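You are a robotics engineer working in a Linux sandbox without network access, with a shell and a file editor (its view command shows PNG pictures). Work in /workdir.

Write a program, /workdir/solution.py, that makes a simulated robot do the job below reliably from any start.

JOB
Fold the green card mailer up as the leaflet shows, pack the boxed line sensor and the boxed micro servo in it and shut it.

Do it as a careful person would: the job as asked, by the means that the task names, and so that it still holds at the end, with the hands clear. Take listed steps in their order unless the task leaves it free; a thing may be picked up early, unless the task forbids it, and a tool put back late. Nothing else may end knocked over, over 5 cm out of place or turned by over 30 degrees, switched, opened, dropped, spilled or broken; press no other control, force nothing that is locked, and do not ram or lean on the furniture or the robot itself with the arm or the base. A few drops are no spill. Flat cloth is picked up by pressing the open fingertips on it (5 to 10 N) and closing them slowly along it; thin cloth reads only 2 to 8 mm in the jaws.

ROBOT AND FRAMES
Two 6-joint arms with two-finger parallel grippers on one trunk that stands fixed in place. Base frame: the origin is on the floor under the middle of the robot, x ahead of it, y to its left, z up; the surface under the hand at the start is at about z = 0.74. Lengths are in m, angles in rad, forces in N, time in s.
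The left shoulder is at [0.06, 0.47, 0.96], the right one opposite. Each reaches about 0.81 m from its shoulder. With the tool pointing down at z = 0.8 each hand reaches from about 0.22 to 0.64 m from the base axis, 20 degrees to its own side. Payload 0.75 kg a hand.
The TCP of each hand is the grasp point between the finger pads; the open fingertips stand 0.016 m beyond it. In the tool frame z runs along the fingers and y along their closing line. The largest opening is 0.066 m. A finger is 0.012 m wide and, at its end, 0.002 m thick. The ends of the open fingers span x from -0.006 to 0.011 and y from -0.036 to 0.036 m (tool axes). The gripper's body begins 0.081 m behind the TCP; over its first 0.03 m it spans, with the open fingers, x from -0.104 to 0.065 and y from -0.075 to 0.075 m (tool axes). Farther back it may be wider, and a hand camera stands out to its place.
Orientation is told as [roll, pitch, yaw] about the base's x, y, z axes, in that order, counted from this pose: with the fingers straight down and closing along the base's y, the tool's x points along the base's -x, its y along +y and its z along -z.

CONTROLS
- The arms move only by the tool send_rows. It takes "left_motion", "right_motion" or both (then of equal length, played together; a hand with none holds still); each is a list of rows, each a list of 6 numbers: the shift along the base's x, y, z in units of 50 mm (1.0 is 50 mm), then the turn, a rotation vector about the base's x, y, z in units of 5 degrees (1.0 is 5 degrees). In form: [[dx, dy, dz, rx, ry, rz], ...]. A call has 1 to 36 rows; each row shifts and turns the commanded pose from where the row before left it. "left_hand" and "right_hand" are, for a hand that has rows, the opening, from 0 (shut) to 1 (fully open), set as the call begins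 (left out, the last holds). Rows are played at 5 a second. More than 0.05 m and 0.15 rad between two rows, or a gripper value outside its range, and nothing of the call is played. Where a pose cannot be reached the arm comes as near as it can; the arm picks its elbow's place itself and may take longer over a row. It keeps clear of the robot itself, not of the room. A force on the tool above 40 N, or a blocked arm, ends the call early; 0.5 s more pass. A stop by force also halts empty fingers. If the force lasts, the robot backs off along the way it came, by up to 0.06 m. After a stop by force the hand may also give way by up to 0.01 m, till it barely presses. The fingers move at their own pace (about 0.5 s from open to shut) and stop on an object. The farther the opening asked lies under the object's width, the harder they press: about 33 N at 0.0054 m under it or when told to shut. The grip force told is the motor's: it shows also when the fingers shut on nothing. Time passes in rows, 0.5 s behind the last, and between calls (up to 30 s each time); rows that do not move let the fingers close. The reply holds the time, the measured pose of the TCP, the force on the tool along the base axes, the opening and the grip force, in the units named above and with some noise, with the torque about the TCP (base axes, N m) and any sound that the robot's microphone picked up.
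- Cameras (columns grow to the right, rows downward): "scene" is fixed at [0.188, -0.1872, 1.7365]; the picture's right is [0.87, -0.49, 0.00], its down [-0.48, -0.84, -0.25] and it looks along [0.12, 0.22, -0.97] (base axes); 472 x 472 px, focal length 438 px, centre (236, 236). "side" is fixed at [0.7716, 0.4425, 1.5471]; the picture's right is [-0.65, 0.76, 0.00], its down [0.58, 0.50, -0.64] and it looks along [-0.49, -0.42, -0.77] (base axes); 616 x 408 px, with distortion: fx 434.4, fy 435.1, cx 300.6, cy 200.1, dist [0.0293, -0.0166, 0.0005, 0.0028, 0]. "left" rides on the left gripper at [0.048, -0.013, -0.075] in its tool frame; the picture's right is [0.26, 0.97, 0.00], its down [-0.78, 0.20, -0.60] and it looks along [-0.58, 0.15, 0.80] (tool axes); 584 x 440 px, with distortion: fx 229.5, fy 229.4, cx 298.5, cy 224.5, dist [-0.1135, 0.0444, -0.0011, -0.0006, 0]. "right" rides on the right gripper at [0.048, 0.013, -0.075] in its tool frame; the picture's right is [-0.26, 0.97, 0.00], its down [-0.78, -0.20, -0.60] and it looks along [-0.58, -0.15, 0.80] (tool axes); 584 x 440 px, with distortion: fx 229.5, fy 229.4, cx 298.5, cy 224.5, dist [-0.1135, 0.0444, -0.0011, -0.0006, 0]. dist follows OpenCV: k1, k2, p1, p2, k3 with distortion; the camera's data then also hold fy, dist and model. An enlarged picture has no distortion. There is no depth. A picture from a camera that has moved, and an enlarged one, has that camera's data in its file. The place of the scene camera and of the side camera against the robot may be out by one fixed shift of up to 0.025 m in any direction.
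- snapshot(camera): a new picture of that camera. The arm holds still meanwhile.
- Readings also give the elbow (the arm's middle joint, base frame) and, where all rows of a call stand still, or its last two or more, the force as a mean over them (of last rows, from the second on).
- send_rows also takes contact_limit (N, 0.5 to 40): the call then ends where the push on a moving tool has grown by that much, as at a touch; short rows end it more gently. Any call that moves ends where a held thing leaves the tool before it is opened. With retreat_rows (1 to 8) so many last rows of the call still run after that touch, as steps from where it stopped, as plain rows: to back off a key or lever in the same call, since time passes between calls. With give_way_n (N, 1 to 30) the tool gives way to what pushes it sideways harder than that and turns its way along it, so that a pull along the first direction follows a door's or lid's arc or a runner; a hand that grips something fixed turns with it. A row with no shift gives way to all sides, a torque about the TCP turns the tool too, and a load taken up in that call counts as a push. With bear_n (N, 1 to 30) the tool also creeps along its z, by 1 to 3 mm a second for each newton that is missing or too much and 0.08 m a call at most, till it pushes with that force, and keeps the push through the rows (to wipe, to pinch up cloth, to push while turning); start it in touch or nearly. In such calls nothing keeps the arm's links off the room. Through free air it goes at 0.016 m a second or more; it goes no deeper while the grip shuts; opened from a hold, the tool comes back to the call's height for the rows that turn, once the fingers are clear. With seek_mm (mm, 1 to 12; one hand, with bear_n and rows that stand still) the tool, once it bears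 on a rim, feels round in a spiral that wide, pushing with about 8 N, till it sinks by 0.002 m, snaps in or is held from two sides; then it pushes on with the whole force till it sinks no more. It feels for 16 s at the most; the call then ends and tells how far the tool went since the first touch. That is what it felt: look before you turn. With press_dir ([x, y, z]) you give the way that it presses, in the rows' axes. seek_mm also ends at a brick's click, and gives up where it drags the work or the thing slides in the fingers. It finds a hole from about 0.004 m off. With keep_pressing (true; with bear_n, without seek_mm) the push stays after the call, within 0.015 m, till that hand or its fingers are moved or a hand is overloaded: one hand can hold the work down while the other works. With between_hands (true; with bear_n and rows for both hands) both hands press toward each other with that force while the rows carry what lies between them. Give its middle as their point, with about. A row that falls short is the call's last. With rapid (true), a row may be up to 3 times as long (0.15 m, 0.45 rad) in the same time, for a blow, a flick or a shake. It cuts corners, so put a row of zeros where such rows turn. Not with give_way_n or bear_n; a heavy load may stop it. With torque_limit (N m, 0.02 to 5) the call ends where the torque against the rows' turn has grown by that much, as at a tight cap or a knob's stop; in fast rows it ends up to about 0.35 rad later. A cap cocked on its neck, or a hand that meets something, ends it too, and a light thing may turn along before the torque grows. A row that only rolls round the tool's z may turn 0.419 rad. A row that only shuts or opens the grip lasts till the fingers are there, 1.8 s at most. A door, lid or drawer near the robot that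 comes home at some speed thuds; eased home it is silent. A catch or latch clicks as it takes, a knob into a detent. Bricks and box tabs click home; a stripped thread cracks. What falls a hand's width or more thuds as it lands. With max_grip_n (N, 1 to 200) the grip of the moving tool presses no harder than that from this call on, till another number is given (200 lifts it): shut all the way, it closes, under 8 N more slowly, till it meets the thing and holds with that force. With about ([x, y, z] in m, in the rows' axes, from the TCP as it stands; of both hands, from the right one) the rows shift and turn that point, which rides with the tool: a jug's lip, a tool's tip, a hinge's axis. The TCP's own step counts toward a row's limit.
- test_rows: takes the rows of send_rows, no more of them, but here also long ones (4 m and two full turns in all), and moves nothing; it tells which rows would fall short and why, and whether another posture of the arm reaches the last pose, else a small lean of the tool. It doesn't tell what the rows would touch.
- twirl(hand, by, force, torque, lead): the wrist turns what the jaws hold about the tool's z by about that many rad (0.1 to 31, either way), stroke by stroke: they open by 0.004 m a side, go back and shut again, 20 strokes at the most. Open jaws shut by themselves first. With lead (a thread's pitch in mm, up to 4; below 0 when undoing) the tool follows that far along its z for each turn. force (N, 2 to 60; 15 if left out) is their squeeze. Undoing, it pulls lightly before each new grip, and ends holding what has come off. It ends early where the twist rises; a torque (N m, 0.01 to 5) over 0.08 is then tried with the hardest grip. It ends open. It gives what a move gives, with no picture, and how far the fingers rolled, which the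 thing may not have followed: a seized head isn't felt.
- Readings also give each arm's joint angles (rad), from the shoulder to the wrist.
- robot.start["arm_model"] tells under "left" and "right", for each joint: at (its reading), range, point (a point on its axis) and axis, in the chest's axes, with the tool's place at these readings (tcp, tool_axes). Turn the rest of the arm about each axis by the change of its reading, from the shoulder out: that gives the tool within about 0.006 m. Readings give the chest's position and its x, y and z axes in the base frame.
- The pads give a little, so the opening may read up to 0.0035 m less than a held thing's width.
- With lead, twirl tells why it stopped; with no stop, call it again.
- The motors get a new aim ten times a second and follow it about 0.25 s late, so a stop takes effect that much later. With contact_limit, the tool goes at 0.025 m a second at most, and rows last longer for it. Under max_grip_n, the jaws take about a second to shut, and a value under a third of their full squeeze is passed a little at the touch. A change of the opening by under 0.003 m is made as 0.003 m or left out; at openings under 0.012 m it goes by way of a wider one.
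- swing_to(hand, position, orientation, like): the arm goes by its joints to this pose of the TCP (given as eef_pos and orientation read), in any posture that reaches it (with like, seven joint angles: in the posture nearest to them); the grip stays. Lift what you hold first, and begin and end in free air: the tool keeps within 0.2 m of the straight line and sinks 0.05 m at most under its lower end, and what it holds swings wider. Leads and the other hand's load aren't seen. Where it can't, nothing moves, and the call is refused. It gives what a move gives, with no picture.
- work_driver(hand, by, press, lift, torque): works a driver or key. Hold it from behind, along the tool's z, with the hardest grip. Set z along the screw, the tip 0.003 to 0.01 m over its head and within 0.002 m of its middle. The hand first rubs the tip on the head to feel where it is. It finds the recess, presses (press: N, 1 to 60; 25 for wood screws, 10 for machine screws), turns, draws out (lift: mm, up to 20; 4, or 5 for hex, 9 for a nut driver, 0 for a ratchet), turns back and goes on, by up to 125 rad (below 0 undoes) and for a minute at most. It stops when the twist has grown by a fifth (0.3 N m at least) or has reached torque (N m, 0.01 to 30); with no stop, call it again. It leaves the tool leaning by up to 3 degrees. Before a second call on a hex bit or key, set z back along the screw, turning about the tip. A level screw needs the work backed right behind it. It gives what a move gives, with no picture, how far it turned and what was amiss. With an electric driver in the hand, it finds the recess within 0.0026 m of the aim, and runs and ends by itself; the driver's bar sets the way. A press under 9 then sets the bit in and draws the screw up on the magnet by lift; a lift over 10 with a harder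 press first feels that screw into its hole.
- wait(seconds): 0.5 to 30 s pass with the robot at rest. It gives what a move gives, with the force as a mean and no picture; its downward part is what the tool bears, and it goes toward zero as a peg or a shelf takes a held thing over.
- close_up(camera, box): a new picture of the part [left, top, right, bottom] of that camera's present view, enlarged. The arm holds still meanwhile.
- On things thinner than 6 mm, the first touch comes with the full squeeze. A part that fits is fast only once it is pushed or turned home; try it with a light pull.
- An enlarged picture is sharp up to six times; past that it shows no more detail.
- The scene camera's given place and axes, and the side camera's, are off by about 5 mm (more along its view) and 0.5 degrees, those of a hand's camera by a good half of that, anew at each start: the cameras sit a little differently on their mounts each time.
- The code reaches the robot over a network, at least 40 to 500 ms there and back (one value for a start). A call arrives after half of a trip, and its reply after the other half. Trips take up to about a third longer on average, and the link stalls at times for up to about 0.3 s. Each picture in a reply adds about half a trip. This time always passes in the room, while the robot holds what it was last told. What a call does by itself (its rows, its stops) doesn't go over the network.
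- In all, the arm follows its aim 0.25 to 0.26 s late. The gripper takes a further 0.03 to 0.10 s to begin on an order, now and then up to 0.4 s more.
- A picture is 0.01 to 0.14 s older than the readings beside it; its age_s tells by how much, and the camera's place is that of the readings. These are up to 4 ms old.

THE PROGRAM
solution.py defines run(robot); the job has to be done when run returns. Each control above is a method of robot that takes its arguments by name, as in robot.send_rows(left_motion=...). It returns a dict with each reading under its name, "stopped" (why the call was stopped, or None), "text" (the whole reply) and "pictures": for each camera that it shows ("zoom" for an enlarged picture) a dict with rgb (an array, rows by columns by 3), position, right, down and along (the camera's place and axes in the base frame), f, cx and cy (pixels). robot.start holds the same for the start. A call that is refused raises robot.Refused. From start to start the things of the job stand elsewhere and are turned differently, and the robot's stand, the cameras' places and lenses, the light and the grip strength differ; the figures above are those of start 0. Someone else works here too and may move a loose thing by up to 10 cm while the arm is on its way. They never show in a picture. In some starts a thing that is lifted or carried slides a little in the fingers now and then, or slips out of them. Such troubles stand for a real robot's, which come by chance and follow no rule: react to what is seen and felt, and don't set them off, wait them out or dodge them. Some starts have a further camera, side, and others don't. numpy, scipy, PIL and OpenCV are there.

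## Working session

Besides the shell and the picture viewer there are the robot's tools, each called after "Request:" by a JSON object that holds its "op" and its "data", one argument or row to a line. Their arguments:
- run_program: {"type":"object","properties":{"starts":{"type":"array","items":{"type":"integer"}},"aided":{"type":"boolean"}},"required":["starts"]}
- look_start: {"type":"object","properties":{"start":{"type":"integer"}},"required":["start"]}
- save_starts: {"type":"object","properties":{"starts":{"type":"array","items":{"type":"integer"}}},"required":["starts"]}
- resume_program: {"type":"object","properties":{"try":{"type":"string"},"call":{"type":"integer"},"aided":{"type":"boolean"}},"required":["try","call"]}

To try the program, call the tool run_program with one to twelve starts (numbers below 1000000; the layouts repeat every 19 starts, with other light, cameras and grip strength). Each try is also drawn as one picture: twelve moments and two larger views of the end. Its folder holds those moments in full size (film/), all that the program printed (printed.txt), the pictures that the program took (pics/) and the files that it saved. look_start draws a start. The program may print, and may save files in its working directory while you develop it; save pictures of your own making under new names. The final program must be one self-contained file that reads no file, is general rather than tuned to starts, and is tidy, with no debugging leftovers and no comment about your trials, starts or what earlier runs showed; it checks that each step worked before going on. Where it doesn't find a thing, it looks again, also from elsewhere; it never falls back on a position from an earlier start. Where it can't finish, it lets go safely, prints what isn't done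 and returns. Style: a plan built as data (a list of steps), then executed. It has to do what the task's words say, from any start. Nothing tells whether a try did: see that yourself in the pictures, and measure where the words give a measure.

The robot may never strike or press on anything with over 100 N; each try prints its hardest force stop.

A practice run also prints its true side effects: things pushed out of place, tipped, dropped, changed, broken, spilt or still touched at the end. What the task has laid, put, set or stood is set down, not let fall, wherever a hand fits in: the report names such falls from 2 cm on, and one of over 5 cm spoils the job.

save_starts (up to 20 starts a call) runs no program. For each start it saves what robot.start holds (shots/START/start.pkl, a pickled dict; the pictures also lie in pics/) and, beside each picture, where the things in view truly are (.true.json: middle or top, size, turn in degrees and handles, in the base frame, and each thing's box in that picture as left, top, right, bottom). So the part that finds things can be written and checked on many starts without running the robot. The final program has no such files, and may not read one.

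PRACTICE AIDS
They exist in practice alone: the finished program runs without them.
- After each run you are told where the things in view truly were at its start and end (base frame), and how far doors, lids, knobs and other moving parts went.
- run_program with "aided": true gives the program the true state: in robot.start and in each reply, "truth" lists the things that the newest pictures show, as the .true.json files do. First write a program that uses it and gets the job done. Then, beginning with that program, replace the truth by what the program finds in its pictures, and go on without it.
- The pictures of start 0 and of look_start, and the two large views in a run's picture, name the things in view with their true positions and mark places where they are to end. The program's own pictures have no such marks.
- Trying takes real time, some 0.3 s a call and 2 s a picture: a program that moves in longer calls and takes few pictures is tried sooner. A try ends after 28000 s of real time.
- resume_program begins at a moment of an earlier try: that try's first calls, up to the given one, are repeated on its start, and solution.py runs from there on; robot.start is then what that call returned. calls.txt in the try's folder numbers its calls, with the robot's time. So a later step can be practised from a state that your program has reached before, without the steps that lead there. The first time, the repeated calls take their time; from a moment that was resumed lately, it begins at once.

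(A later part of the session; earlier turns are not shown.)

```bash
cd /workdir; rm -f SABOTAGE; cat f/a_base.py f/b_model.py f/c_vision.py
```

```text
"""Fold the card mailer, pack the two boxed parts in it and shut it.

PLAN, at the end of this file, lists the steps. Before each step the cameras measure where the mailer lies and how
far each of its creases is bent; the first step whose result is not there yet is then carried out.

Lengths are in mm, forces in N, joint angles in rad and all other angles in degrees. The work frame is the robot's
base frame with z counted from the bench top. The mailer's frame has its origin under the middle of the base panel,
u pointing from the front wall to the lid and v to the left.
"""
import re
from collections import Counter, namedtuple
from contextlib import suppress
from functools import partial

import cv2
import numpy as np
from scipy.spatial.transform import Rotation

BENCH = np.array([0, 0, 740.0])
U, V, Z = np.eye(3)
HANDS = ('left', 'right')
SIGN = {'left': 1, 'right': -1}
OTHER = {'left': 'right', 'right': 'left'}


class Setback(Exception):
    """A step did not go as planned; the hands withdraw and the mailer is looked at again."""


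class GiveUp(Exception):
    """The job cannot be finished."""


# ---------------------------------------------------------------------------------------------------- geometry

def rot(vector):
    """The matrix of a rotation vector (rad)."""
    return cv2.Rodrigues(np.asarray(vector, float))[0]


def rotvec(matrix):
    return Rotation.from_matrix(matrix).as_rotvec()


def turn(axis, degrees):
    return rot(axis * np.radians(degrees))


def cos_sin(degrees):
    return np.cos(np.radians(degrees)), np.sin(np.radians(degrees))


def unit(vector):
    return np.asarray(vector, float) / np.linalg.norm(vector)


def leaning(du, dv, roll):
    """The axes of a hand that stands du and dv degrees towards +u and +v of its fingertips, closing at roll from u."""
    return frame(-np.array([*np.tan(np.radians([du, dv])), 1]), (*cos_sin(roll), 0))


def frame(z, y):
    """The tool's axes with the fingers along z, closing as nearly as possible along y."""
    z = unit(z)
    y = unit(y - z * np.dot(y, z))
    return np.column_stack([np.cross(y, z), y, z])


def least_squares(residuals, spread, tolerances):
    """Robust Gauss-Newton fit of unknowns that lie about zero with the given spread; one round for each tolerance."""
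    x = np.zeros(len(spread))
    for tolerance in tolerances:
        r = residuals(x)
        slope = np.column_stack([(residuals(x + step) - r) / step.sum() for step in np.diag(spread * 4e-3)])
        weighted = slope.T / (1 + (r / tolerance) ** 2)
        information = weighted @ slope + np.diag(spread ** -2.0)
        x = x - np.linalg.solve(information, weighted @ r + x / spread ** 2)
    return x, np.linalg.inv(information)


def climb(score, x, steps, halvings):
    """Pattern search for the highest score."""
    x, steps, best = np.array(x, float), np.array(steps, float), score(x)
    for _ in range(halvings + 1):
        for _ in range(12):
            before = best
            for step in np.vstack([np.diag(steps), -np.diag(steps)]):
                value = score(x + step)
                if value > best:
                    x, best = x + step, value
            if best == before:
                break
        steps /= 2
    return x


# ---------------------------------------------------------------------------------------------------- the arms

SHOULDER = {hand: np.array([60, 470 * SIGN[hand], 220.0]) for hand in HANDS}
UPPER_ARM, FOREARM, WRIST_TO_TCP = np.array([59.55, 0, 300]), 300.0, 199.7
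TOOL_ON_WRIST = np.array([[0, 0, 1.0], [0, 1, 0], [-1, 0, 0]])
TCP_TO_TIP = np.array([3.6, 0, 15.6])
FULL_GAP, FULL_GRIP = 66.6, 200
LEAST_ROLL = -3.25


def linkage(hand, q):
    """The point between the fingertips, the tool's axes, the elbow and the wrist at these joint angles."""
    mirror = -SIGN[hand]
    upper = rot(Z * mirror * q[0]) @ rot(V * q[1])
    fore = upper @ rot(V * (q[2] - np.pi / 2))
    axes = fore @ rot(U * mirror * q[3]) @ rot(V * q[4]) @ rot(U * mirror * q[5]) @ TOOL_ON_WRIST
    elbow = SHOULDER[hand] + upper @ UPPER_ARM
    wrist = elbow + FOREARM * fore[:, 0]
    return wrist + axes @ (WRIST_TO_TCP * Z + TCP_TO_TIP), axes, elbow, wrist


def tip_pose(hand, q):
    return linkage(hand, q)[:2]


def joints_for(hand, tip, axes):
    """The joint angles that put the fingertips there, elbow up; None if that is out of reach."""
    wrist = tip - axes @ (WRIST_TO_TCP * Z + TCP_TO_TIP) - SHOULDER[hand]
    upper, span, out = np.linalg.norm(UPPER_ARM), np.linalg.norm(wrist), np.hypot(*wrist[:2])
    if span > upper + FOREARM:
        return None
    heading = np.arctan2(wrist[1], wrist[0])
    rise = np.arctan2(wrist[2], out) + np.arccos((upper ** 2 + span ** 2 - FOREARM ** 2) / (2 * upper * span))
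    dip = np.arctan2(upper * np.sin(rise) - wrist[2], out - upper * np.cos(rise))
    shoulder = np.pi / 2 - rise - np.arctan2(UPPER_ARM[0], UPPER_ARM[2])
    m = (rot(Z * heading) @ rot(V * dip)).T @ axes @ TOOL_ON_WRIST.T
    mirror = -SIGN[hand]
    roll = (mirror * np.arctan2(m[0, 1], m[0, 2]) - LEAST_ROLL) % (2 * np.pi) + LEAST_ROLL
    return np.array([mirror * heading, shoulder, dip - shoulder + np.pi / 2, mirror * np.arctan2(m[1, 0], -m[2, 0]),
                     np.arccos(np.clip(m[0, 0], -1, 1)), roll])


def tip_slopes(hand, q):
    """How far the fingertips move per rad of each joint."""
    tip = tip_pose(hand, q)[0]
    return np.column_stack([(tip_pose(hand, q + step)[0] - tip) / 1e-5 for step in np.eye(6) * 1e-5])


# ---------------------------------------------------------------------------------------------------- the mailer

HALF_CARD = 1.5
Panel = namedtuple('Panel', 'parent hinge axis outline')


def blank():
    """The panels of the flat blank, each after the panel it hangs on."""
    def whole(half):
        return half + [(u, -v) for u, v in reversed(half)]

    notch = [(-113.4 + 11 * c, 11.2 * s) for c, s in map(cos_sin, (15, 45, 70, 90))]
    ear = [(57.6, 89.9), (57.6, 135.8), (61.8, 140.3), (95.5, 140.2), (109.8, 115), (111.2, 89.9)]
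    wing = [(116.5, 81.85), (117.7, 90.7), (121.6, 99.2), (128, 107.6), (137, 116.3), (149, 125.1), (160.8, 132.3),
            (193.5, 132.3), (212.2, 81.85)]
    tuck = [(217.4, 77.7), (249, 77.7), (257.2, 76), (264.8, 70.9), (269.2, 64.1), (270.9, 55.8)]
    panels = {'base': (None, 0 * U, U, whole([(-54, 93.3), (54.1, 93.3)])),
              'front': ('base', -54 * U, V, whole(notch + [(-113.4, 91.2), (-54, 91.2)])),
              'back': ('base', 54.1 * U, -V, whole([(54.1, 91.2), (114.3, 91.2)])),
              'lid': ('back', 113 * U, -V, whole([(113, 83.3), (218.8, 83.3)])),
              'tuck': ('lid', 217.4 * U, -V, whole(tuck))}
    for side, sign in SIGN.items():
        for name, parent, hinge, outline in (
                ('outer', 'base', 93.3, [(-55.6, 93.3), (-55.6, 153.8), (55.6, 153.8), (55.6, 93.3)]),
                ('top', f'{side} outer', 152.3, [(-51.5, 152.3), (-51.5, 159.2), (51.5, 159.2), (51.5, 152.3)]),
                ('inner', f'{side} top', 159.15, [(-51.4, 159.2), (-48.4, 216.9), (48.4, 216.9), (51.4, 159.2)]),
                ('front ear', 'front', 89.9, [(-u, v) for u, v in ear]),
                ('back ear', 'back', 89.9, ear),
                ('wing', 'lid', 81.85, wing)):
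            panels[f'{side} {name}'] = (parent, sign * hinge * V, sign * U, [(u, sign * v) for u, v in outline])
    return {name: Panel(parent, hinge, axis, np.array([(u, v, 0.0) for u, v in outline]))
            for name, (parent, hinge, axis, outline) in panels.items()}


PANELS = blank()
NAMES = list(PANELS)
CREASES = NAMES[1:]
CORNERS = np.vstack([panel.outline for panel in PANELS.values()])
CORNER_OWNER = np.repeat(np.arange(len(NAMES)), [len(panel.outline) for panel in PANELS.values()])
CORNER_SPLITS = np.flatnonzero(np.diff(CORNER_OWNER)) + 1
CHART_ORIGIN, CHART_SCALE = np.array([-130, -230]), 2


def chart():
    """A raster of the flat blank that tells which panel lies where (-1: none)."""
    owner = np.full((920, 840), -1, np.int16)
    for index, panel in enumerate(PANELS.values()):
        cv2.fillPoly(owner, [np.int32(np.round((panel.outline[:, :2] - CHART_ORIGIN) * CHART_SCALE))], index)
    return owner


CHART = chart()


def panel_at(points):
    cell = np.round((points[..., :2] - CHART_ORIGIN) * CHART_SCALE).clip(0, np.array(CHART.shape[::-1]) - 1).astype(int)
    return CHART[cell[..., 1], cell[..., 0]]


def rim(pitch=4.0):
    """Points along the panels' outlines: owner, place, direction, outward normal, and whether it is a cut edge."""
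    rows = []
    for index, panel in enumerate(PANELS.values()):
        for a, b in zip(panel.outline, np.roll(panel.outline, -1, 0)):
            along = unit(b - a)
            out = np.cross(along, Z) * np.sign(cv2.contourArea(np.float32(panel.outline[:, :2]), True))
            count = max(1, int((np.linalg.norm(b - a) - 2) / pitch))
            for point in a + np.outer((np.arange(count) + 0.5) / count, b - a):
                at_tab = abs(point[1]) > 216 and 15 < abs(point[0]) < 41
                if not at_tab:
                    rows.append((index, point, along, out, panel_at(point + out) < 0))
    return namedtuple('Rim', 'owner point along out cut')(*map(np.array, zip(*rows)))


RIM = rim()


def hanging_on(name):
    """The indices of a panel and of all that move with it."""
    family = [name]
    for other, panel in PANELS.items():
        if panel.parent in family:
            family.append(other)
    return [NAMES.index(member) for member in family]


def fold_up(fold):
    """Rotation and shift of every panel in the mailer's frame, for the given crease angles."""
    placed = {'base': (np.eye(3), HALF_CARD * Z)}
    for name in CREASES:
        parent, hinge, axis, _ = PANELS[name]
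        (axes, shift), bend = placed[parent], turn(axis, fold.get(name, 0))
        placed[name] = (axes @ bend, shift + axes @ (hinge - bend @ hinge))
    return tuple(map(np.array, zip(*placed.values())))


def carried(placed, owner, points):
    """Where points of the flat blank get to with their panels."""
    return np.einsum('nij,nj->ni', placed[0][owner], points) + placed[1][owner]


def on_panel(name, fold, point, axes=np.eye(3)):
    turned, shift = (part[NAMES.index(name)] for part in fold_up(fold))
    return turned @ point + shift, turned @ axes


def card_on_rays(placed, eye, points):
    """For each panel and each ray from the eye through a point: how far before the point it is hit (nan: missed)."""
    axes, shift = placed
    start = np.einsum('kij,ki->kj', axes, eye - shift)[:, None]
    ray = (points - eye) @ axes
    share = -start[..., 2] / np.where(np.abs(ray[..., 2]) < 1e-6, 1e-6, ray[..., 2])
    hit = (share > 0) & (panel_at(start + share[..., None] * ray) == np.arange(len(NAMES))[:, None])
    return np.where(hit, (1 - share) * np.linalg.norm(points - eye, axis=1), np.nan)


# ---------------------------------------------------------------------------------------------------- seeing

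class Camera(namedtuple('Camera', 'eye axes f centre')):
    """A pinhole camera; the columns of axes are the picture's right, its down and the line of sight."""

    @classmethod
    def of(cls, picture):
        return cls(np.array(picture['position']) * 1000 - BENCH,
                   np.column_stack([picture['right'], picture['down'], picture['along']]),
                   picture['f'], np.array([picture['cx'], picture['cy']]))

    def depth(self, points):
        return (points - self.eye) @ self.axes[:, 2]

    def range(self):
        """Roughly how far away the bench is in the middle of the picture."""
        return self.eye[2] / max(-self.axes[2, 2], 0.7)

    def across(self, points):
        return (points - self.eye) @ self.axes[:, :2]

    def project(self, points):
        return self.centre + self.f * self.across(points) / np.maximum(self.depth(points), 10)[..., None]

    def from_mailer(self, pose):
        """The same camera in the frame of a mailer at (x, y, yaw)."""
        back = turn(Z, -pose[2])
        return self._replace(eye=back @ (self.eye - (*pose[:2], 0)), axes=back @ self.axes)

    def nudged(self, change, pivot):
        """The camera turned by change[3:] (rad) about a pivot and shifted by change[:3]."""
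        turned = rot(change[3:])
        return self._replace(eye=pivot + turned @ (self.eye - pivot) + change[:3], axes=turned @ self.axes)


class View:
    """A picture sorted into green card, things that are surely not the card, and the rest."""
    SHRINK = 3

    def __init__(self, camera, rgb):
        self.camera = camera
        self.rgb = cv2.GaussianBlur(rgb.astype(np.float32), (0, 0), 0.8)
        red, green, blue = cv2.split(self.rgb)
        card = (green > 1.1 * red + 4) & (green > 1.1 * blue + 3)
        clear = (red > 95) & (red > 0.97 * green)
        vote = card.astype(np.float32) - clear
        self.layers = cv2.merge([(red - green) / (red + green + 30), vote])
        self.votes = cv2.resize(vote, None, fx=1 / self.SHRINK, fy=1 / self.SHRINK, interpolation=cv2.INTER_AREA)

    def cover(self, camera, polygons):
        """A mask, in the size of votes, of what these polygons hide."""
        mask = np.zeros(self.votes.shape, np.uint8)
        for polygon in polygons:
            pixels = (camera.project(polygon) / self.SHRINK - 0.5).clip(-2000, 2000)
            cv2.fillPoly(mask, [np.int32(pixels * 16)], 1, shift=4)
        return mask

    def overlap(self, pose, polygons):
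        """The area (mm2) of card less that of other things within the mailer's silhouette."""
        cell = self.SHRINK * self.camera.range() / self.camera.f
        return float(np.vdot(self.votes, self.cover(self.camera.from_mailer(pose), polygons))) * cell ** 2

    def edges(self, camera, placed, reach, panels=range(len(NAMES))):
        """Look for the rim of the panels within reach (mm) of where it should show."""
        chosen = np.isin(RIM.owner, panels)
        owner, local, along, out, cut = (column[chosen] for column in RIM)
        place = carried(placed, owner, local)
        along, out = (np.einsum('nij,nj->ni', placed[0][owner], way) for way in (along, out))
        face, sight = placed[0][owner][:, :, 2], camera.eye - place
        across = np.cross(along, sight)
        across *= (np.sign((across * out).sum(1)) / np.linalg.norm(across, axis=1))[:, None]
        layer = HALF_CARD * np.sign(np.where(cut, (face * sight).sum(1), (face * across).sum(1)))
        place, local = place + layer[:, None] * face, local + np.outer(layer, Z)
        before = card_on_rays(placed, camera.eye, place)
        before[owner, np.arange(len(owner))] = np.nan
        beyond, within = (np.isfinite(card_on_rays(placed, camera.eye, place + step * across)).any(0)
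                          for step in (2, -3))
        shows_cut = cut & ((out * sight).sum(1) > 0.35 * np.linalg.norm(sight, axis=1))
        shows_cut &= panel_at(local + 5 * RIM.out[chosen]) < 0
        pixel, scale = camera.project(place), camera.f / np.maximum(camera.depth(place), 10)
        usable = ~(before > 3).any(0) & within & (shows_cut | ~beyond) & (camera.depth(place) > 30)
        usable &= ((pixel > 3) & (pixel < np.array(self.rgb.shape[1::-1]) - 3)).all(1)
        if not usable.any():
            return Edges(owner[:0], local[:0], pixel[:0], scale[:0], owner[:0])
        owner, local, place, along, across, pixel, scale = (
            column[usable] for column in (owner, local, place, along, across, pixel, scale))
        normal = (camera.project(place + 0.1 * along) - pixel)[:, ::-1] * (1, -1)
        normal *= (np.sign((normal * (camera.project(place + across) - pixel)).sum(1))
                   / (np.linalg.norm(normal, axis=1) + 1e-9))[:, None]
        shift, verdict = self.steps(pixel, normal, reach * scale + 0.5)
        return Edges(owner, local, normal / scale[:, None], ((pixel * normal).sum(1) + shift) / scale, verdict)

    def steps(self, pixel, normal, reach):
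        """Along each normal, the step from green to another colour: its offset, and 1, -1 (none) or 0 (can't tell)."""
        half = int(min(reach.max(), 40)) + 4
        offsets = np.arange(-half, half + 1)
        line = np.float32(pixel[:, None] + offsets[:, None] * normal[:, None] - 0.5)
        warmth, vote = cv2.split(cv2.remap(self.layers, line, None, cv2.INTER_LINEAR, borderMode=cv2.BORDER_REPLICATE))
        rise = warmth[:, 2:] - warmth[:, :-2]
        distance = np.abs(offsets[3:-3]) / reach[:, None]
        peak = (rise[:, 2:-2] >= rise[:, 1:-3]) & (rise[:, 2:-2] >= rise[:, 3:-1]) & (rise[:, 2:-2] > 0.045)
        merit = np.where(peak & (vote[:, :-6] > 0.5) & (distance <= 1), rise[:, 2:-2] * (1 - distance / 2), 0)
        rows, best = np.arange(len(pixel)), merit.argmax(1) + 2
        a, b, c = (rise[rows, best + k] for k in (-1, 0, 1))
        shift = offsets[best + 1] + (0.5 * (a - c) / np.minimum(a - 2 * b + c, -1e-4)).clip(-1, 1)
        plain = np.abs(vote[:, half - 3:half + 4]).mean(1) > 0.7
        return shift, np.where(merit.max(1) > 0, 1, -plain.astype(int))


class Edges(namedtuple('Edges', 'owner local normal found verdict')):
    """Rim points with the picture lines on which they were found."""

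    def misfit(self, camera, placed):
        """How far (mm) the points that were found lie from their lines."""
        off = (camera.project(carried(placed, self.owner, self.local)) * self.normal).sum(1) - self.found
        return off[self.verdict > 0]


def side_rolled(fold, side):
    return fold[f'{side} outer'] > 75 and fold[f'{side} top'] + fold[f'{side} inner'] > 155


def outlines(fold):
    return np.split(carried(fold_up(fold), CORNER_OWNER, CORNERS), CORNER_SPLITS)


class Tracker:
    """Fits the hinged model of the mailer to a set of views."""
    RANGES = {'front': (-4, 110), 'back': (-4, 110), 'lid': (-12, 100), 'tuck': (-8, 66), 'outer': (-4, 100),
              'top': (-4, 100), 'inner': (-4, 112), 'ear': (-48, 112), 'wing': (-16, 112)}
    EDGE_WORTH = 20

    def __init__(self, views, pose, fold, limits=()):
        self.views, self.pose = views, np.array(pose, float)
        self.limits = {**{crease: self.RANGES[crease.split()[-1]] for crease in CREASES}, **dict(limits)}
        if fold['lid'] > 70:
            self.limits['tuck'] = (88, 88)
        self.fold = self.within_limits(fold)

    def within_limits(self, fold):
        return {crease: float(np.clip(angle, *self.limits[crease])) for crease, angle in fold.items()}

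    def open_to_view(self, panels):
        """Those of the panels that are not shut in a side wall."""
        hidden = [f'{side} {end} ear' for side in HANDS for end in ('front', 'back') if side_rolled(self.fold, side)]
        return [index for index in panels if NAMES[index] not in hidden]

    def overlap(self, pose, polygons):
        return sum(view.overlap(pose, polygons) for view in self.views)

    def edges(self, fold, reach, panels=range(len(NAMES))):
        placed, panels = fold_up(fold), self.open_to_view(panels)
        return [view.edges(view.camera.from_mailer(self.pose), placed, reach, panels) for view in self.views]

    def search(self):
        """Try the whole reach of the arms."""
        grid = [(x, y, yaw) for x in range(250, 520, 30) for y in range(-210, 240, 30) for yaw in range(-48, 49, 16)]
        self.pose = max(grid, key=partial(self.overlap, polygons=outlines(self.fold)))
        self.slide(16)

    def slide(self, step=6):
        self.pose = climb(partial(self.overlap, polygons=outlines(self.fold)), self.pose, (step, step, step / 2), 2)

    def scan(self, crease, by_edges, inertia=0.6):
        """Try one crease through its whole range."""
        family = hanging_on(crease)

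        def score(angle):
            fold = {**self.fold, crease: angle}
            value = self.overlap(self.pose, outlines(fold)) - inertia * abs(angle - self.fold[crease])
            if by_edges:
                value += self.EDGE_WORTH * sum(edges.verdict.sum() for edges in self.edges(fold, 1.8, family))
            return value

        angles = np.arange(*self.limits[crease], 4.0)
        if crease.endswith('ear'):
            angles = angles[abs(angles) > 10]  # in line with its wall, an ear mimics the edge of the side flap
        self.fold[crease] = max([self.fold[crease], *angles], key=score)

    def refine(self, reaches, creases=CREASES):
        play = {name: min(np.ptp(self.limits[name]) / 6, 1.5 if name.endswith('top') else 6) for name in creases}
        creases = [name for name in creases if play[name] > 0]
        spread = np.array([10, 10, 4] + [play[name] for name in creases])
        for reach in reaches:
            found = self.edges(self.fold, reach)

            def moved(x):
                bends = {name: self.fold[name] + change for name, change in zip(creases, x[3:])}
                return self.pose + x[:3], {**self.fold, **bends}

            def misfit(x):
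                pose, fold = moved(x)
                placed = fold_up(fold)
                return np.concatenate([edges.misfit(view.camera.from_mailer(pose), placed)
                                       for view, edges in zip(self.views, found)]) / 1.5

            self.pose, fold = moved(least_squares(misfit, spread, [reach / 5] * 2)[0])
            self.fold = self.within_limits(fold)

    def tally(self):
        """For each panel, at how many rim points an edge shows, and at how many it plainly does not."""
        found = self.edges(self.fold, 1.8)
        owner, verdict = (np.concatenate([getattr(edges, part) for edges in found]) for part in ('owner', 'verdict'))
        return (np.bincount(owner[verdict == sign], minlength=len(NAMES)) for sign in (1, -1))

    def quality(self):
        hits, misses = self.tally()
        return hits.sum() / (hits.sum() + misses.sum() + 10)

    def lock_on(self):
        """Refine from up to three first guesses, as the rim can catch on the wrong edges."""
        pose, fold, fits = self.pose, self.fold, []
        for shift in (0, -7, 7):
            self.pose, self.fold = pose + (shift, 0, 0), fold
            self.refine((8, 5, 3))
            fits.append((self.quality(), self.pose, self.fold))
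            if fits[-1][0] > 0.8:
                break
        _, self.pose, self.fold = max(fits, key=lambda fit: fit[0])

    def fit(self, changed=()):
        """Fit pose and creases; those named may have changed by any amount. Returns the share of the rim that fits."""
        self.slide()
        for _ in range(2):
            for crease in changed:
                self.scan(crease, by_edges=False)
            self.slide(3)
        self.lock_on()
        for again in range(2):
            hits, misses = self.tally()
            doubtful = [name for name, hit, miss in zip(CREASES, hits[1:], misses[1:])
                        if miss > 0.5 * hit + 2 or (name in changed and not again)]
            for crease in doubtful:
                self.scan(crease, True, 0.6 if crease in changed else 4)
            self.refine((4, 2.5) if doubtful else (2.5,))
            if not doubtful:
                break
        return self.quality()


def sight_blank(view, pose, spread):
    """Measure a camera's place against the flat blank: the camera in its frame, a pivot, and the covariance."""
    camera = view.camera.from_mailer(pose)
    pivot = camera.eye + camera.range() * camera.axes[:, 2]
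    placed, change = fold_up({}), np.zeros(6)
    for reach in (14, 9, 6, 4, 2.5, 1.5):
        edges = view.edges(camera.nudged(change, pivot), placed, reach)
        if (edges.verdict > 0).sum() < 40:
            return None
        change, covariance = least_squares(lambda x: edges.misfit(camera.nudged(x, pivot), placed) / 0.5, spread,
                                           (1000, 2 * reach, reach / 2, reach / 2))
    if (edges.verdict < 0).sum() > 0.3 * (edges.verdict > 0).sum():
        return None
    return camera.nudged(change, pivot), pivot, covariance


Part = namedtuple('Part', 'name size colour berth')
SERVO = Part('boxed micro servo', (58, 36, 17), 'blue', 37)
SENSOR = Part('boxed line sensor', (72, 44, 16), 'orange', -33)


def footprint(part, pose):
    corners = np.array([(1, 1), (1, -1), (-1, -1), (-1, 1)]) * part.size[:2] / 2
    return corners @ turn(Z, pose[2])[:2, :2].T + pose[:2]


def find_part(view, part, centre, span, tumbled, cell=1.5):
    """The (x, y, yaw) of a boxed part that lies within span of the centre, or None. It is known by its colour and,
    unless it may have tumbled, by its label."""
    length, width, height = part.size
    ticks = np.arange(-span - length, span + length, cell)
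    x, y = np.meshgrid(centre[0] + ticks, centre[1] + ticks)
    pixels = np.float32(view.camera.project(np.dstack([x, y, np.full_like(x, height / 2 + 1)])) - 0.5)
    red, green, blue = cv2.split(cv2.remap(view.rgb, pixels, None, cv2.INTER_LINEAR) + 8)
    tint, warm = np.log(red / blue), (red > green) & (green > blue) & (red > 100)
    bench = np.where(warm, tint, np.median(tint[warm]) if warm.any() else 0.7)
    bench = cv2.medianBlur(np.uint8((bench * 100).clip(0, 255)), 2 * int(75 / cell) + 1) / 100
    if part.colour == 'blue':
        coloured = np.float32((blue > 1.3 * red) & (blue > 1.15 * green) & (blue > 70))
    else:
        excess = tint - bench.clip(0, min(np.median(bench), 0.95) + 0.15)
        excess = np.float32(excess * (red > 1.15 * green) * (red > 85))
        strongest = cv2.dilate(cv2.blur(excess, (int(8 / cell),) * 2), np.ones((int(100 / cell),) * 2))
        coloured = ((excess - np.maximum(0.05, 0.4 * strongest - 0.07)) / 0.15).clip(0, 1)
    coloured = cv2.morphologyEx(coloured, cv2.MORPH_CLOSE, np.ones((int(8 / cell),) * 2))
    label = (tint < 0.5 * bench) & (np.minimum(red, blue) > 0.8 * green) & (green > 110)
    label &= cv2.blur(coloured, (int(24 / cell),) * 2) > 0.04
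    evidence = np.where(np.maximum(np.maximum(red, green), blue) < 60, 0, np.maximum(coloured, 0.8 * label) - 0.35)
    near_label = cv2.dilate(np.float32(label), np.ones((int(24 / cell),) * 2))
    density = cv2.blur(coloured, (int(width / cell),) * 2)
    density[np.maximum(abs(x - centre[0]), abs(y - centre[1])) > span] = 0

    def score(pose):
        outline = (footprint(part, pose) - (x[0, 0], y[0, 0])) / cell
        mask = cv2.fillPoly(np.zeros(x.shape, np.uint8), [np.int32(outline * 16)], 1, shift=4)
        return cv2.mean(evidence, mask)[0]

    for candidates, enough in [(density * near_label, 0.1)] + [(density, 0.25)] * tumbled:
        if candidates.max() >= 0.08:
            seed = x.flat[candidates.argmax()], y.flat[candidates.argmax()]
            pose = max((climb(score, (*seed, yaw), (8, 8, 12), 3) for yaw in (0, 45, 90, 135)), key=score)
            if score(pose) > enough:
                return pose
    return None
```

```bash
cd /workdir; cat f/d_motion.py f/e_job.py
```

```text
# ---------------------------------------------------------------------------------------------------- moving

Waypoint = namedtuple('Waypoint', 'tip axes push', defaults=[(0, 0, 0)])


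class Arm:
    """One soft arm: turns true fingertip poses and pushes into the rows that bring them about."""
    STIFFNESS = np.array([43, 265, 227, 78, 37, 10.4]) * 1000
    TRAILING = np.array([5, 11.5, 5, 1, 0, 6]) / 1000
    LIMITS = np.array([(-3, -1.75, 0.3, -3, -1.8, -2.99), (3, 1.185, 3.05, 3, 2.15, 2.99)])

    def __init__(self, hand, reply):
        self.hand = hand
        self.errors = np.zeros(12)  # of the six joint readings, then of the camera's mount (shift, turn)
        self.bias = np.zeros(6)
        self.read(reply)
        self.restart()

    def read(self, reply):
        self.joints = np.delete(reply[f'{self.hand}_joint angles'], 2)
        self.tcp = np.array(reply[f'{self.hand}_eef_pos']) * 1000 - BENCH
        self.axes = Rotation.from_euler('xyz', reply[f'{self.hand}_orientation']).as_matrix() @ np.diag([-1, 1, -1])
        self.gap = reply[f'{self.hand}_grip_width'] * 1000

    def restart(self):
        """Aim at the present pose, without any push, as the robot does after a stop."""
        self.aim, self.travel = np.r_[self.joints, 0, 0, 0], np.zeros(6)
        self.sent = self.command()

    def pose(self):
        tip, axes = tip_pose(self.hand, self.joints + self.errors[:6])
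        return tip + self.tcp + self.axes @ TCP_TO_TIP - tip_pose(self.hand, self.joints)[0], axes

    def target(self):
        """The true joint angles aimed at, and the push."""
        return self.aim + np.r_[self.errors[:6], 0, 0, 0]

    def trim(self):
        """Learn from how far the hand has come to rest off its aim."""
        (tip, axes), (aim, aim_axes) = self.pose(), tip_pose(self.hand, self.target())
        self.bias += np.r_[0.7 * (tip - aim).clip(-8, 8), 0.4 * rotvec(axes @ aim_axes.T)]

    def sag(self, q):
        tip, axes, elbow, wrist = linkage(self.hand, q)
        outward = unit((wrist - SHOULDER[self.hand]) * (1, 1, 0))
        forearm = (0.7 * (wrist - elbow) + 0.9 * (tip - axes @ (13.6, 0, 135.6) - elbow)) @ outward
        upper = forearm + 2.6 * (elbow - SHOULDER[self.hand]) @ outward
        return np.array([0, 2.0 * upper, 1.3 * forearm, 0, 0, 0]) * 9.81e-6

    def command(self):
        """The TCP pose that brings about the aim, allowing for joint friction, sag and the give under the push."""
        q, push = self.aim[:6], self.aim[6:]
        give = push @ tip_slopes(self.hand, self.target()[:6]) / self.STIFFNESS
        tip, axes = tip_pose(self.hand, (q + self.TRAILING * self.travel - self.sag(q) + give).clip(*self.LIMITS))
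        axes = rot(-self.bias[3:]) @ axes
        return tip - self.bias[:3] - axes @ TCP_TO_TIP, axes

    def row(self, target):
        """The next row for send_rows on the way to this target."""
        aim = target - np.r_[self.errors[:6], 0, 0, 0]
        self.travel = (self.travel + (aim - self.aim)[:6] / 0.003).clip(-1, 1)
        self.aim = aim
        tcp, axes = self.command()
        shift, twist = tcp - self.sent[0], rotvec(axes @ self.sent[1].T)
        share = 1 / max(1, np.linalg.norm(shift) / 49, np.linalg.norm(twist) / 0.148)
        self.sent = (self.sent[0] + share * shift, rot(share * twist) @ self.sent[1])
        return [*(share * shift / 50), *(np.degrees(share * twist) / 5)]

    def course(self, waypoints, by_joints, pieces=8):
        """Closely spaced targets through the waypoints, in straight lines or in the joints."""
        def joints(tip, axes):
            q = joints_for(self.hand, tip, axes)
            if q is None:
                raise Setback(f'the {self.hand} hand cannot reach that far')
            return q

        targets = [self.target()]
        for tip, axes, push in waypoints:
            first, last = targets[-1], np.r_[joints(tip, axes), push]
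            start, start_axes = tip_pose(self.hand, first)
            for share in np.arange(1, pieces + 1) / pieces:
                targets.append(first + share * (last - first))
                if not by_joints:
                    targets[-1][:6] = joints(start + share * (tip - start),
                                             rot(share * rotvec(axes @ start_axes.T)) @ start_axes)
        return np.array(targets)

    def durations(self, targets, speed):
        poses = [tip_pose(self.hand, target) for target in targets]
        return [max(np.linalg.norm(b[0] - a[0]) / speed, np.linalg.norm(rotvec(b[1] @ a[1].T)) / min(0.6, speed / 83),
                    change[:6].max() / min(1.0, speed / 50), change[6:].max() / min(15, speed / 2), 1e-6)
                for a, b, change in zip(poses, poses[1:], np.abs(np.diff(targets, axis=0)))]

    def camera(self, nominal, joints, errors):
        """Where the hand's camera truly is, given where the robot takes it to be."""
        (told, told_axes), (tip, axes) = tip_pose(self.hand, joints), tip_pose(self.hand, joints + errors[:6])
        return nominal._replace(eye=tip + axes @ ((nominal.eye - told) @ told_axes + errors[6:9]),
                                axes=axes @ rot(errors[9:]) @ told_axes.T @ nominal.axes)


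class Rig:
    """Both arms and the cameras."""
    ROW_TIME, ROWS_PER_CALL = 0.2, 36

    def __init__(self, robot):
        self.robot = robot
        self.arms = {hand: Arm(hand, robot.start) for hand in HANDS}
        self.scene = Camera.of(robot.start['pictures']['scene'])
        self.shapes = {name: picture['rgb'].shape[1::-1] for name, picture in robot.start['pictures'].items()}
        self.lenses = {name: Camera.of(picture) for name, picture in robot.start['pictures'].items()}
        self.mounts = {hand: ((self.lenses[hand].eye - arm.tcp) @ arm.axes, arm.axes.T @ self.lenses[hand].axes)
                       for hand, arm in self.arms.items()}
        self.clicks = 0

    def note(self, reply):
        for arm in self.arms.values():
            arm.read(reply)
        self.clicks += sum(line.count('click') for line in reply['text'].splitlines() if 'heard' in line)
        return reply

    def wait(self, seconds):
        self.note(self.robot.wait(seconds=seconds))

    def move(self, paths, speed, gaps=None, rest=0, by_joints=False, trim=False, carrying=False, **options):
        """Take the hands through their waypoints together at this speed (mm/s), then stand still for some rows."""
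        count = max(map(len, paths.values()))
        paths = {hand: [Waypoint(*w) for w in path + path[-1:] * (count - len(path))] for hand, path in paths.items()}
        courses = {hand: self.arms[hand].course(path, by_joints) for hand, path in paths.items()}
        clock = np.r_[0, np.cumsum(np.max([self.arms[hand].durations(courses[hand], speed) for hand in paths], 0))]
        ticks = np.r_[np.linspace(0, clock[-1], int(np.ceil(clock[-1] / self.ROW_TIME)) + 1)[1:], [clock[-1]] * rest]
        targets = {hand: np.column_stack([np.interp(ticks, clock, column) for column in course.T])
                   for hand, course in courses.items()}
        options.update({f'{hand}_hand': min(1.0, gap / FULL_GAP) for hand, gap in (gaps or {}).items()})
        self.play(targets, carrying, options)
        if trim:
            for hand in paths:
                self.arms[hand].trim()

    def play(self, targets, carrying, options):
        """Send the rows. Card that slides off a finger stops a call too, and with it the other hand's push;
        the push is then built up again before the move goes on."""
        rest, resumed = list(range(max(map(len, targets.values())))), 0
        while rest:
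            rows = {f'{hand}_motion': [self.arms[hand].row(target) for target in course[rest[:self.ROWS_PER_CALL]]]
                    for hand, course in targets.items()}
            reply = self.note(self.robot.send_rows(**rows, **options))
            stopped = reply['stopped']
            if stopped and 'held thing' in stopped and not carrying and resumed < 6:
                resumed += 1
                rest = rest[np.clip(int(re.search(r'row (\d+)', stopped)[1]) - 2, 0, len(rest) - 1):]
                rest = rest[:1] * 3 + rest
                for hand, arm in self.arms.items():
                    targets.setdefault(hand, np.tile(arm.target(), (rest[-1] + 1, 1)))
                    arm.restart()
            elif stopped or 'out of reach' in reply['text']:
                for hand in HANDS if stopped else targets:
                    self.arms[hand].restart()
                raise Setback(stopped or 'a pose was out of reach')
            else:
                rest = rest[self.ROWS_PER_CALL:]

    def shoot(self, name, points=None):
        """A picture without distortion, narrowed down to the points if there are any."""
        size = np.array(self.shapes[name], float)
        low, high = 0 * size, size
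        if points is not None:
            camera = self.scene
            if name in HANDS:
                (tip, axes), (place, mount_axes) = self.arms[name].pose(), self.mounts[name]
                camera = self.lenses[name]._replace(eye=tip + axes @ (place - TCP_TO_TIP), axes=axes @ mount_axes)
            pixels = camera.project(points).clip(0, size)
            half = size / 2 * np.clip((np.ptp(pixels, axis=0) / size).max(), 1 / 5, 1)
            middle = ((pixels.min(0) + pixels.max(0)) / 2).clip(half, size - half)
            low, high = middle - half, middle + half
        box = [int(round(side)) for side in (*low, *high)]
        return self.robot.close_up(camera=name, box=box)['pictures']['zoom']

    def look(self, name, points=None):
        picture = self.shoot(name, points)
        camera = Camera.of(picture)
        if name in HANDS:
            arm = self.arms[name]
            return View(arm.camera(camera, arm.joints, arm.errors), picture['rgb'])
        return View(camera._replace(eye=self.scene.eye, axes=self.scene.axes), picture['rgb'])


def mirrored(waypoint, hand):
    """A waypoint written for the left hand, as it is for the given one."""
    tip, axes, push = Waypoint(*waypoint)
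    mirror = np.diag([1.0, SIGN[hand], 1.0])
    return Waypoint(mirror @ tip, mirror @ axes @ mirror, mirror @ push)


def both(*waypoints):
    return {hand: [mirrored(waypoint, hand) for waypoint in waypoints] for hand in HANDS}


# ---------------------------------------------------------------------------------------------------- the job's state

FLAT = dict.fromkeys(CREASES, 0.0)
WIDE_OPEN = dict.fromkeys(HANDS, FULL_GAP)
LOOKOUT = ((335, 310, 210), leaning(0, 0, 0))
OTHER_LOOKOUT = ((290, 270, 260), leaning(8, -6, 25))
PART_LOOKOUTS = [((290, 300, 190), leaning(14, 0, 90)), ((330, 150, 240), leaning(12, -8, 110)),
                 ((390, 390, 200), leaning(16, 0, 70))]
SIGHTING_POSES = [((380, 190, 130), leaning(0, 12, 30)), ((420, 130, 90), leaning(-25, 20, 75)),
                  ((480, 130, 70), leaning(0, 14, 90)), ((450, 190, 60), leaning(-15, 48, 30)),
                  ((350, 110, 60), leaning(0, 35, 0)), ((390, 110, 60), leaning(-14, 17, 270)),
                  ((390, 210, 70), leaning(-4, 12, 280)), ((350, 170, 150), leaning(-10, 25, 200)),
                  ((400, 150, 120), leaning(-10, 50, 90)), ((335, 240, 210), leaning(0, 0, 0))]
LOCKED_WALL = {'outer': 89.5, 'top': 84, 'inner': 95, 'front ear': 90, 'back ear': 90}
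ARM_SPREAD = np.array([0.03, 0.015, 0.015, 0.06, 0.04, 0.08] + [3] * 3 + [0.005] * 3)
Sight = namedtuple('Sight', 'hand joints nominal camera pivot weight')
Load = namedtuple('Load', 'part hand gap origin axes')


class Job:
    """What is known about the mailer and the parts, and the means of finding it out."""

    def __init__(self, robot):
        self.rig = Rig(robot)
        self.pose, self.fold = None, dict(FLAT)
        self.views = []
        self.parts = {}
        self.packed = {}
        self.load, self.tumbled = None, set()
        self.clicks = Counter()
        self.tries = Counter()

    def clicked(self, side):
        """Whether both tabs of a side wall have been heard to go home."""
        return self.clicks[side] >= 2

    def limits(self):
        """The play left to the creases that the locked side walls hold."""
        limits = {f'{side} {name}': (angle, angle) for side in filter(self.clicked, HANDS)
                  for name, angle in LOCKED_WALL.items()}
        return {**limits, 'front': (82, 92), 'back': (82, 92)} if all(map(self.clicked, HANDS)) else limits

    def lid_gap(self):
        """By how many degrees the lid stands open."""
        return 180 - self.fold['back'] - self.fold['lid']

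    def to_lookout(self, lookout=LOOKOUT):
        self.rig.move(both(lookout), 220, WIDE_OPEN, rest=1, by_joints=True)

    def to_work_frame(self, points):
        return np.asarray(points, float) @ turn(Z, self.pose[2]).T + (*self.pose[:2], 0)

    def to_mailer_frame(self, pose):
        return np.r_[(turn(Z, -self.pose[2]) @ (*(pose - self.pose)[:2], 0))[:2], pose[2] - self.pose[2]]

    def find_blank(self):
        """The flat blank in the scene camera, with the hands first in one place and then in another."""
        for lookout in (LOOKOUT, OTHER_LOOKOUT, LOOKOUT):
            self.to_lookout(lookout)
            tracker = Tracker([self.rig.look('scene')], (0, 0, 0), FLAT)
            tracker.search()
            self.pose = tracker.pose
            view = self.rig.look('scene', self.surroundings(40))
            sight = sight_blank(view, self.pose, np.array([25, 25, 20, 0.01, 0.01, 0.1]))
            if sight:
                return sight[0]
        raise GiveUp('the flat mailer is nowhere to be seen')

    def calibrate(self):
        """Find the errors of both arms and of all cameras from pictures of the flat blank."""
        for _ in range(3):
            before = self.find_blank()
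            guess, sights = self.pose, []
            for waypoint in SIGHTING_POSES:
                paths = both(waypoint)
                shift = np.clip(guess[1] + 0.8 * guess[2], -70, 100) * V
                self.rig.move({hand: [path[0]._replace(tip=path[0].tip + shift)] for hand, path in paths.items()}, 220,
                              rest=1, by_joints=True)
                sights += filter(None, map(self.sight_with, HANDS))
                self.adjust(sights, guess)
            view = self.rig.look('scene', self.surroundings(40))
            after = sight_blank(view, guess, np.array([25, 25, 20, 0.01, 0.01, 0.1]))
            enough = min(Counter(sight.hand for sight in sights)[hand] for hand in HANDS) >= 5
            if enough and after and np.abs(after[0].across(CORNERS) - before.across(CORNERS)).max() < 3:
                scene = after[0].from_mailer((0, 0, -self.pose[2]))
                self.rig.scene = self.rig.scene._replace(eye=scene.eye + (*self.pose[:2], 0), axes=scene.axes)
                return
        raise GiveUp('the arms could not be measured against the mailer')

    def sight_with(self, hand):
        arm, picture = self.rig.arms[hand], self.rig.shoot(hand)
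        nominal = Camera.of(picture)
        tracker = Tracker([View(arm.camera(nominal, arm.joints, arm.errors), picture['rgb'])], self.pose, FLAT)
        tracker.slide(8)
        sight = sight_blank(tracker.views[0], tracker.pose, np.array([20, 20, 20, 0.08, 0.08, 0.08]))
        if sight:
            covariance = 2 * sight[2] + np.diag([0.25] * 3 + [0.0015] * 3) ** 2
            return Sight(hand, arm.joints, nominal, *sight[:2], np.linalg.inv(np.linalg.cholesky(covariance)))

    def adjust(self, sights, guess):
        """The blank's pose and the arms' errors that best explain the sights."""
        def misfit(x):
            rows = [np.zeros(1)]
            for hand, joints, nominal, seen, pivot, weight in sights:
                errors = x[3:15] if hand == 'left' else x[15:]
                camera = self.rig.arms[hand].camera(nominal, joints, errors).from_mailer(guess + x[:3])
                twist = camera.axes @ seen.axes.T
                rows.append(weight @ np.r_[camera.eye - pivot - twist @ (seen.eye - pivot), rotvec(twist)])
            return np.concatenate(rows)

        x = least_squares(misfit, np.r_[25, 25, 3, ARM_SPREAD, ARM_SPREAD], (1e4, 1e4, 10, 4, 3))[0]
        self.pose, self.rig.arms['left'].errors, self.rig.arms['right'].errors = guess + x[:3], x[3:15], x[15:]

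    def surroundings(self, margin, *folds):
        corners = np.vstack([np.vstack(outlines(fold)) for fold in (self.fold, *folds)])
        return self.to_work_frame(np.vstack([corners + margin * way for way in (U, -U, V, -V)]))

    def survey(self, *outcomes):
        """Measure the mailer with the hands clear of it; outcomes tell how the creases just worked on may stand."""
        guesses = [{**self.fold, **outcome} for outcome in outcomes] + [self.fold]
        changed = [crease for crease in CREASES if any(crease in outcome for outcome in outcomes)]
        for lookout, narrow, enough in ((LOOKOUT, True, 0.65), (LOOKOUT, False, 0.62), (OTHER_LOOKOUT, False, 0.55)):
            self.to_lookout(lookout)
            points = self.surroundings(30, *guesses) if narrow else None
            self.views = [self.rig.look(name, points) for name in ('scene', *HANDS)]
            fits = []
            for fold in guesses:
                tracker = Tracker(self.views, self.pose, fold, self.limits())
                if not narrow:
                    tracker.search()
                fits.append((tracker.fit(changed), tracker))
                if fits[-1][0] > 0.85:
                    break
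            quality, tracker = max(fits, key=lambda fit: fit[0])
            if quality > enough:
                self.pose, self.fold = tracker.pose, tracker.fold
                return quality
        raise GiveUp('the mailer cannot be made out in the pictures')

    def follow(self, bends):
        """In the middle of a manoeuvre, with some creases bent about so: measure how far the mailer has slid."""
        fold = {**self.fold, **bends}
        points = self.surroundings(20, fold)
        tracker = Tracker([self.rig.look(name, points) for name in ('scene', *HANDS)], self.pose, fold)
        tracker.slide()
        tracker.refine((8, 5, 3), list(bends))
        if tracker.quality() < 0.5 or np.abs(tracker.pose - self.pose).max() > 30:
            raise Setback('the mailer has slid away')
        self.pose = tracker.pose

    def glance(self):
        """With the hands about to touch it: make sure that the mailer still lies where it did."""
        tracker = Tracker([self.rig.look('scene', self.surroundings(20))], self.pose, self.fold)
        hits, misses = (count.sum() for count in tracker.tally())
        if misses > hits + 10:
            raise Setback('the mailer has been moved')

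    def locate(self, part):
        """Find a part on the bench, looking from one place after another."""
        likely = 'left' if self.parts.get(part, (0, part.berth))[1] > 0 else 'right'
        for waypoint in PART_LOOKOUTS:
            for hand in (likely, OTHER[likely]):
                self.rig.move({hand: [mirrored(waypoint, hand)], OTHER[hand]: [mirrored(LOOKOUT, OTHER[hand])]}, 220,
                              WIDE_OPEN, rest=1, by_joints=True)
                for camera in (hand, 'scene'):
                    view = self.rig.look(camera)
                    pose = find_part(view, part, (430, 260 * SIGN[hand]), 260, part in self.tumbled, cell=2.5)
                    if pose is not None:
                        self.parts[part] = pose
                        return pose
        raise GiveUp(f'the {part.name} is nowhere to be seen')

    def check_contents(self):
        """While the finished tray stands open, note where in it the parts lie. Turned-in wings may hide them."""
        if not all(map(self.clicked, HANDS)) or self.lid_gap() < 65:
            return
        if max(self.fold['left wing'], self.fold['right wing']) < 45:
            self.packed = {}
        for part in {SERVO, SENSOR} - set(self.packed):
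            for view in self.views:
                pose = find_part(view, part, self.pose, 75, part in self.tumbled)
                if pose is not None and (np.abs(self.to_mailer_frame(pose)[:2]) < (38, 70)).all():
                    self.packed[part] = self.to_mailer_frame(pose)
                    break

    def stowed(self, part):
        """Whether a packed part is clear of the tuck flap, the wings and the lane down the middle."""
        u, v = footprint(part, self.packed[part]).T
        return u.min() > -45 and np.abs(v).max() < 75 and (np.sign(part.berth) * (v - 4)).min() > 6

    def lane(self):
        """The v of the strip of floor between the two packed parts."""
        servo, sensor = (footprint(part, self.packed[part])[:, 1] for part in (SERVO, SENSOR))
        return (servo.min() + sensor.max()) / 2

    def withdraw(self):
        """Let go, and draw each hand back along its fingers, up, and out to its side."""
        paths, gaps = {}, {}
        for hand, arm in self.rig.arms.items():
            tip, axes = arm.pose()
            paths[hand] = [(tip, axes)] * 2
            if abs(tip[1]) < 280 or tip[2] < 120:
                back = tip - 80 * axes[:, 2]
                aside = np.array([min(tip[0], 440), max(SIGN[hand] * back[1], 200) * SIGN[hand], max(tip[2], 170)])
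                if joints_for(hand, back, axes) is None:
                    back = tip + (-15, 30 * SIGN[hand], 40)
                paths[hand] = [(back, axes), (aside, axes)]
            gaps[hand] = max(arm.gap + 12, 30) if arm.gap > 1 else 8
        self.rig.move({hand: [self.rig.arms[hand].pose()] for hand in HANDS}, 60, gaps, rest=3, max_grip_n=FULL_GRIP)
        self.rig.move(paths, 100)


class Site:
    """The mailer's frame for a manoeuvre. These are written with the left hand at work on the mailer's left side
    and the right hand holding; for the right hand the site mirrors them."""

    def __init__(self, job, hand, attempt):
        self.job, self.rig, self.attempt = job, job.rig, attempt
        self.hand = hand or ('left' if job.pose[1] > 0 else 'right')
        self.arm = job.rig.arms[self.hand]
        self.pinned_at = job.pose

    def bend(self, crease):
        return self.job.fold[crease if crease in PANELS else f'{self.hand} {crease}']

    def place(self, waypoint, hand):
        """The working hand follows the mailer when it slides; the holding hand keeps its place."""
        tip, axes, push = mirrored(waypoint, self.hand)
        x, y, yaw = self.job.pose if hand == self.hand else self.pinned_at
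        heading = turn(Z, yaw)
        return Waypoint(heading @ tip + (x, y, 0), heading @ axes, heading @ push)

    def holding_at(self):
        tip = self.rig.arms[OTHER[self.hand]].pose()[0] - (*self.pinned_at[:2], 0)
        return turn(Z, -self.pinned_at[2]) @ tip * (1, SIGN[self.hand], 1)

    def move(self, speed, work=(), hold=(), gap=None, hold_gap=None, **options):
        roles = ((self.hand, work, gap), (OTHER[self.hand], hold, hold_gap))
        paths = {hand: [self.place(waypoint, hand) for waypoint in path] for hand, path, _ in roles if path}
        self.rig.move(paths, speed, {hand: width for hand, _, width in roles if width is not None}, **options)

    def approach(self, work=(), hold=(), gap=None, hold_gap=None):
        """Swing in from the lookout and check on the mailer once more."""
        self.move(200, work, hold, gap, hold_gap, by_joints=True)
        self.job.glance()

    def make_up(self, waypoint):
        """If the working hand has fallen short of a waypoint, aim that much beyond it."""
        aim = self.place(waypoint, self.hand)
        short = aim.tip - self.arm.pose()[0]
        if np.linalg.norm(short) > 1.5:
            self.rig.move({self.hand: [aim._replace(tip=aim.tip + short.clip(-12, 12))]}, 30, rest=1)
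```

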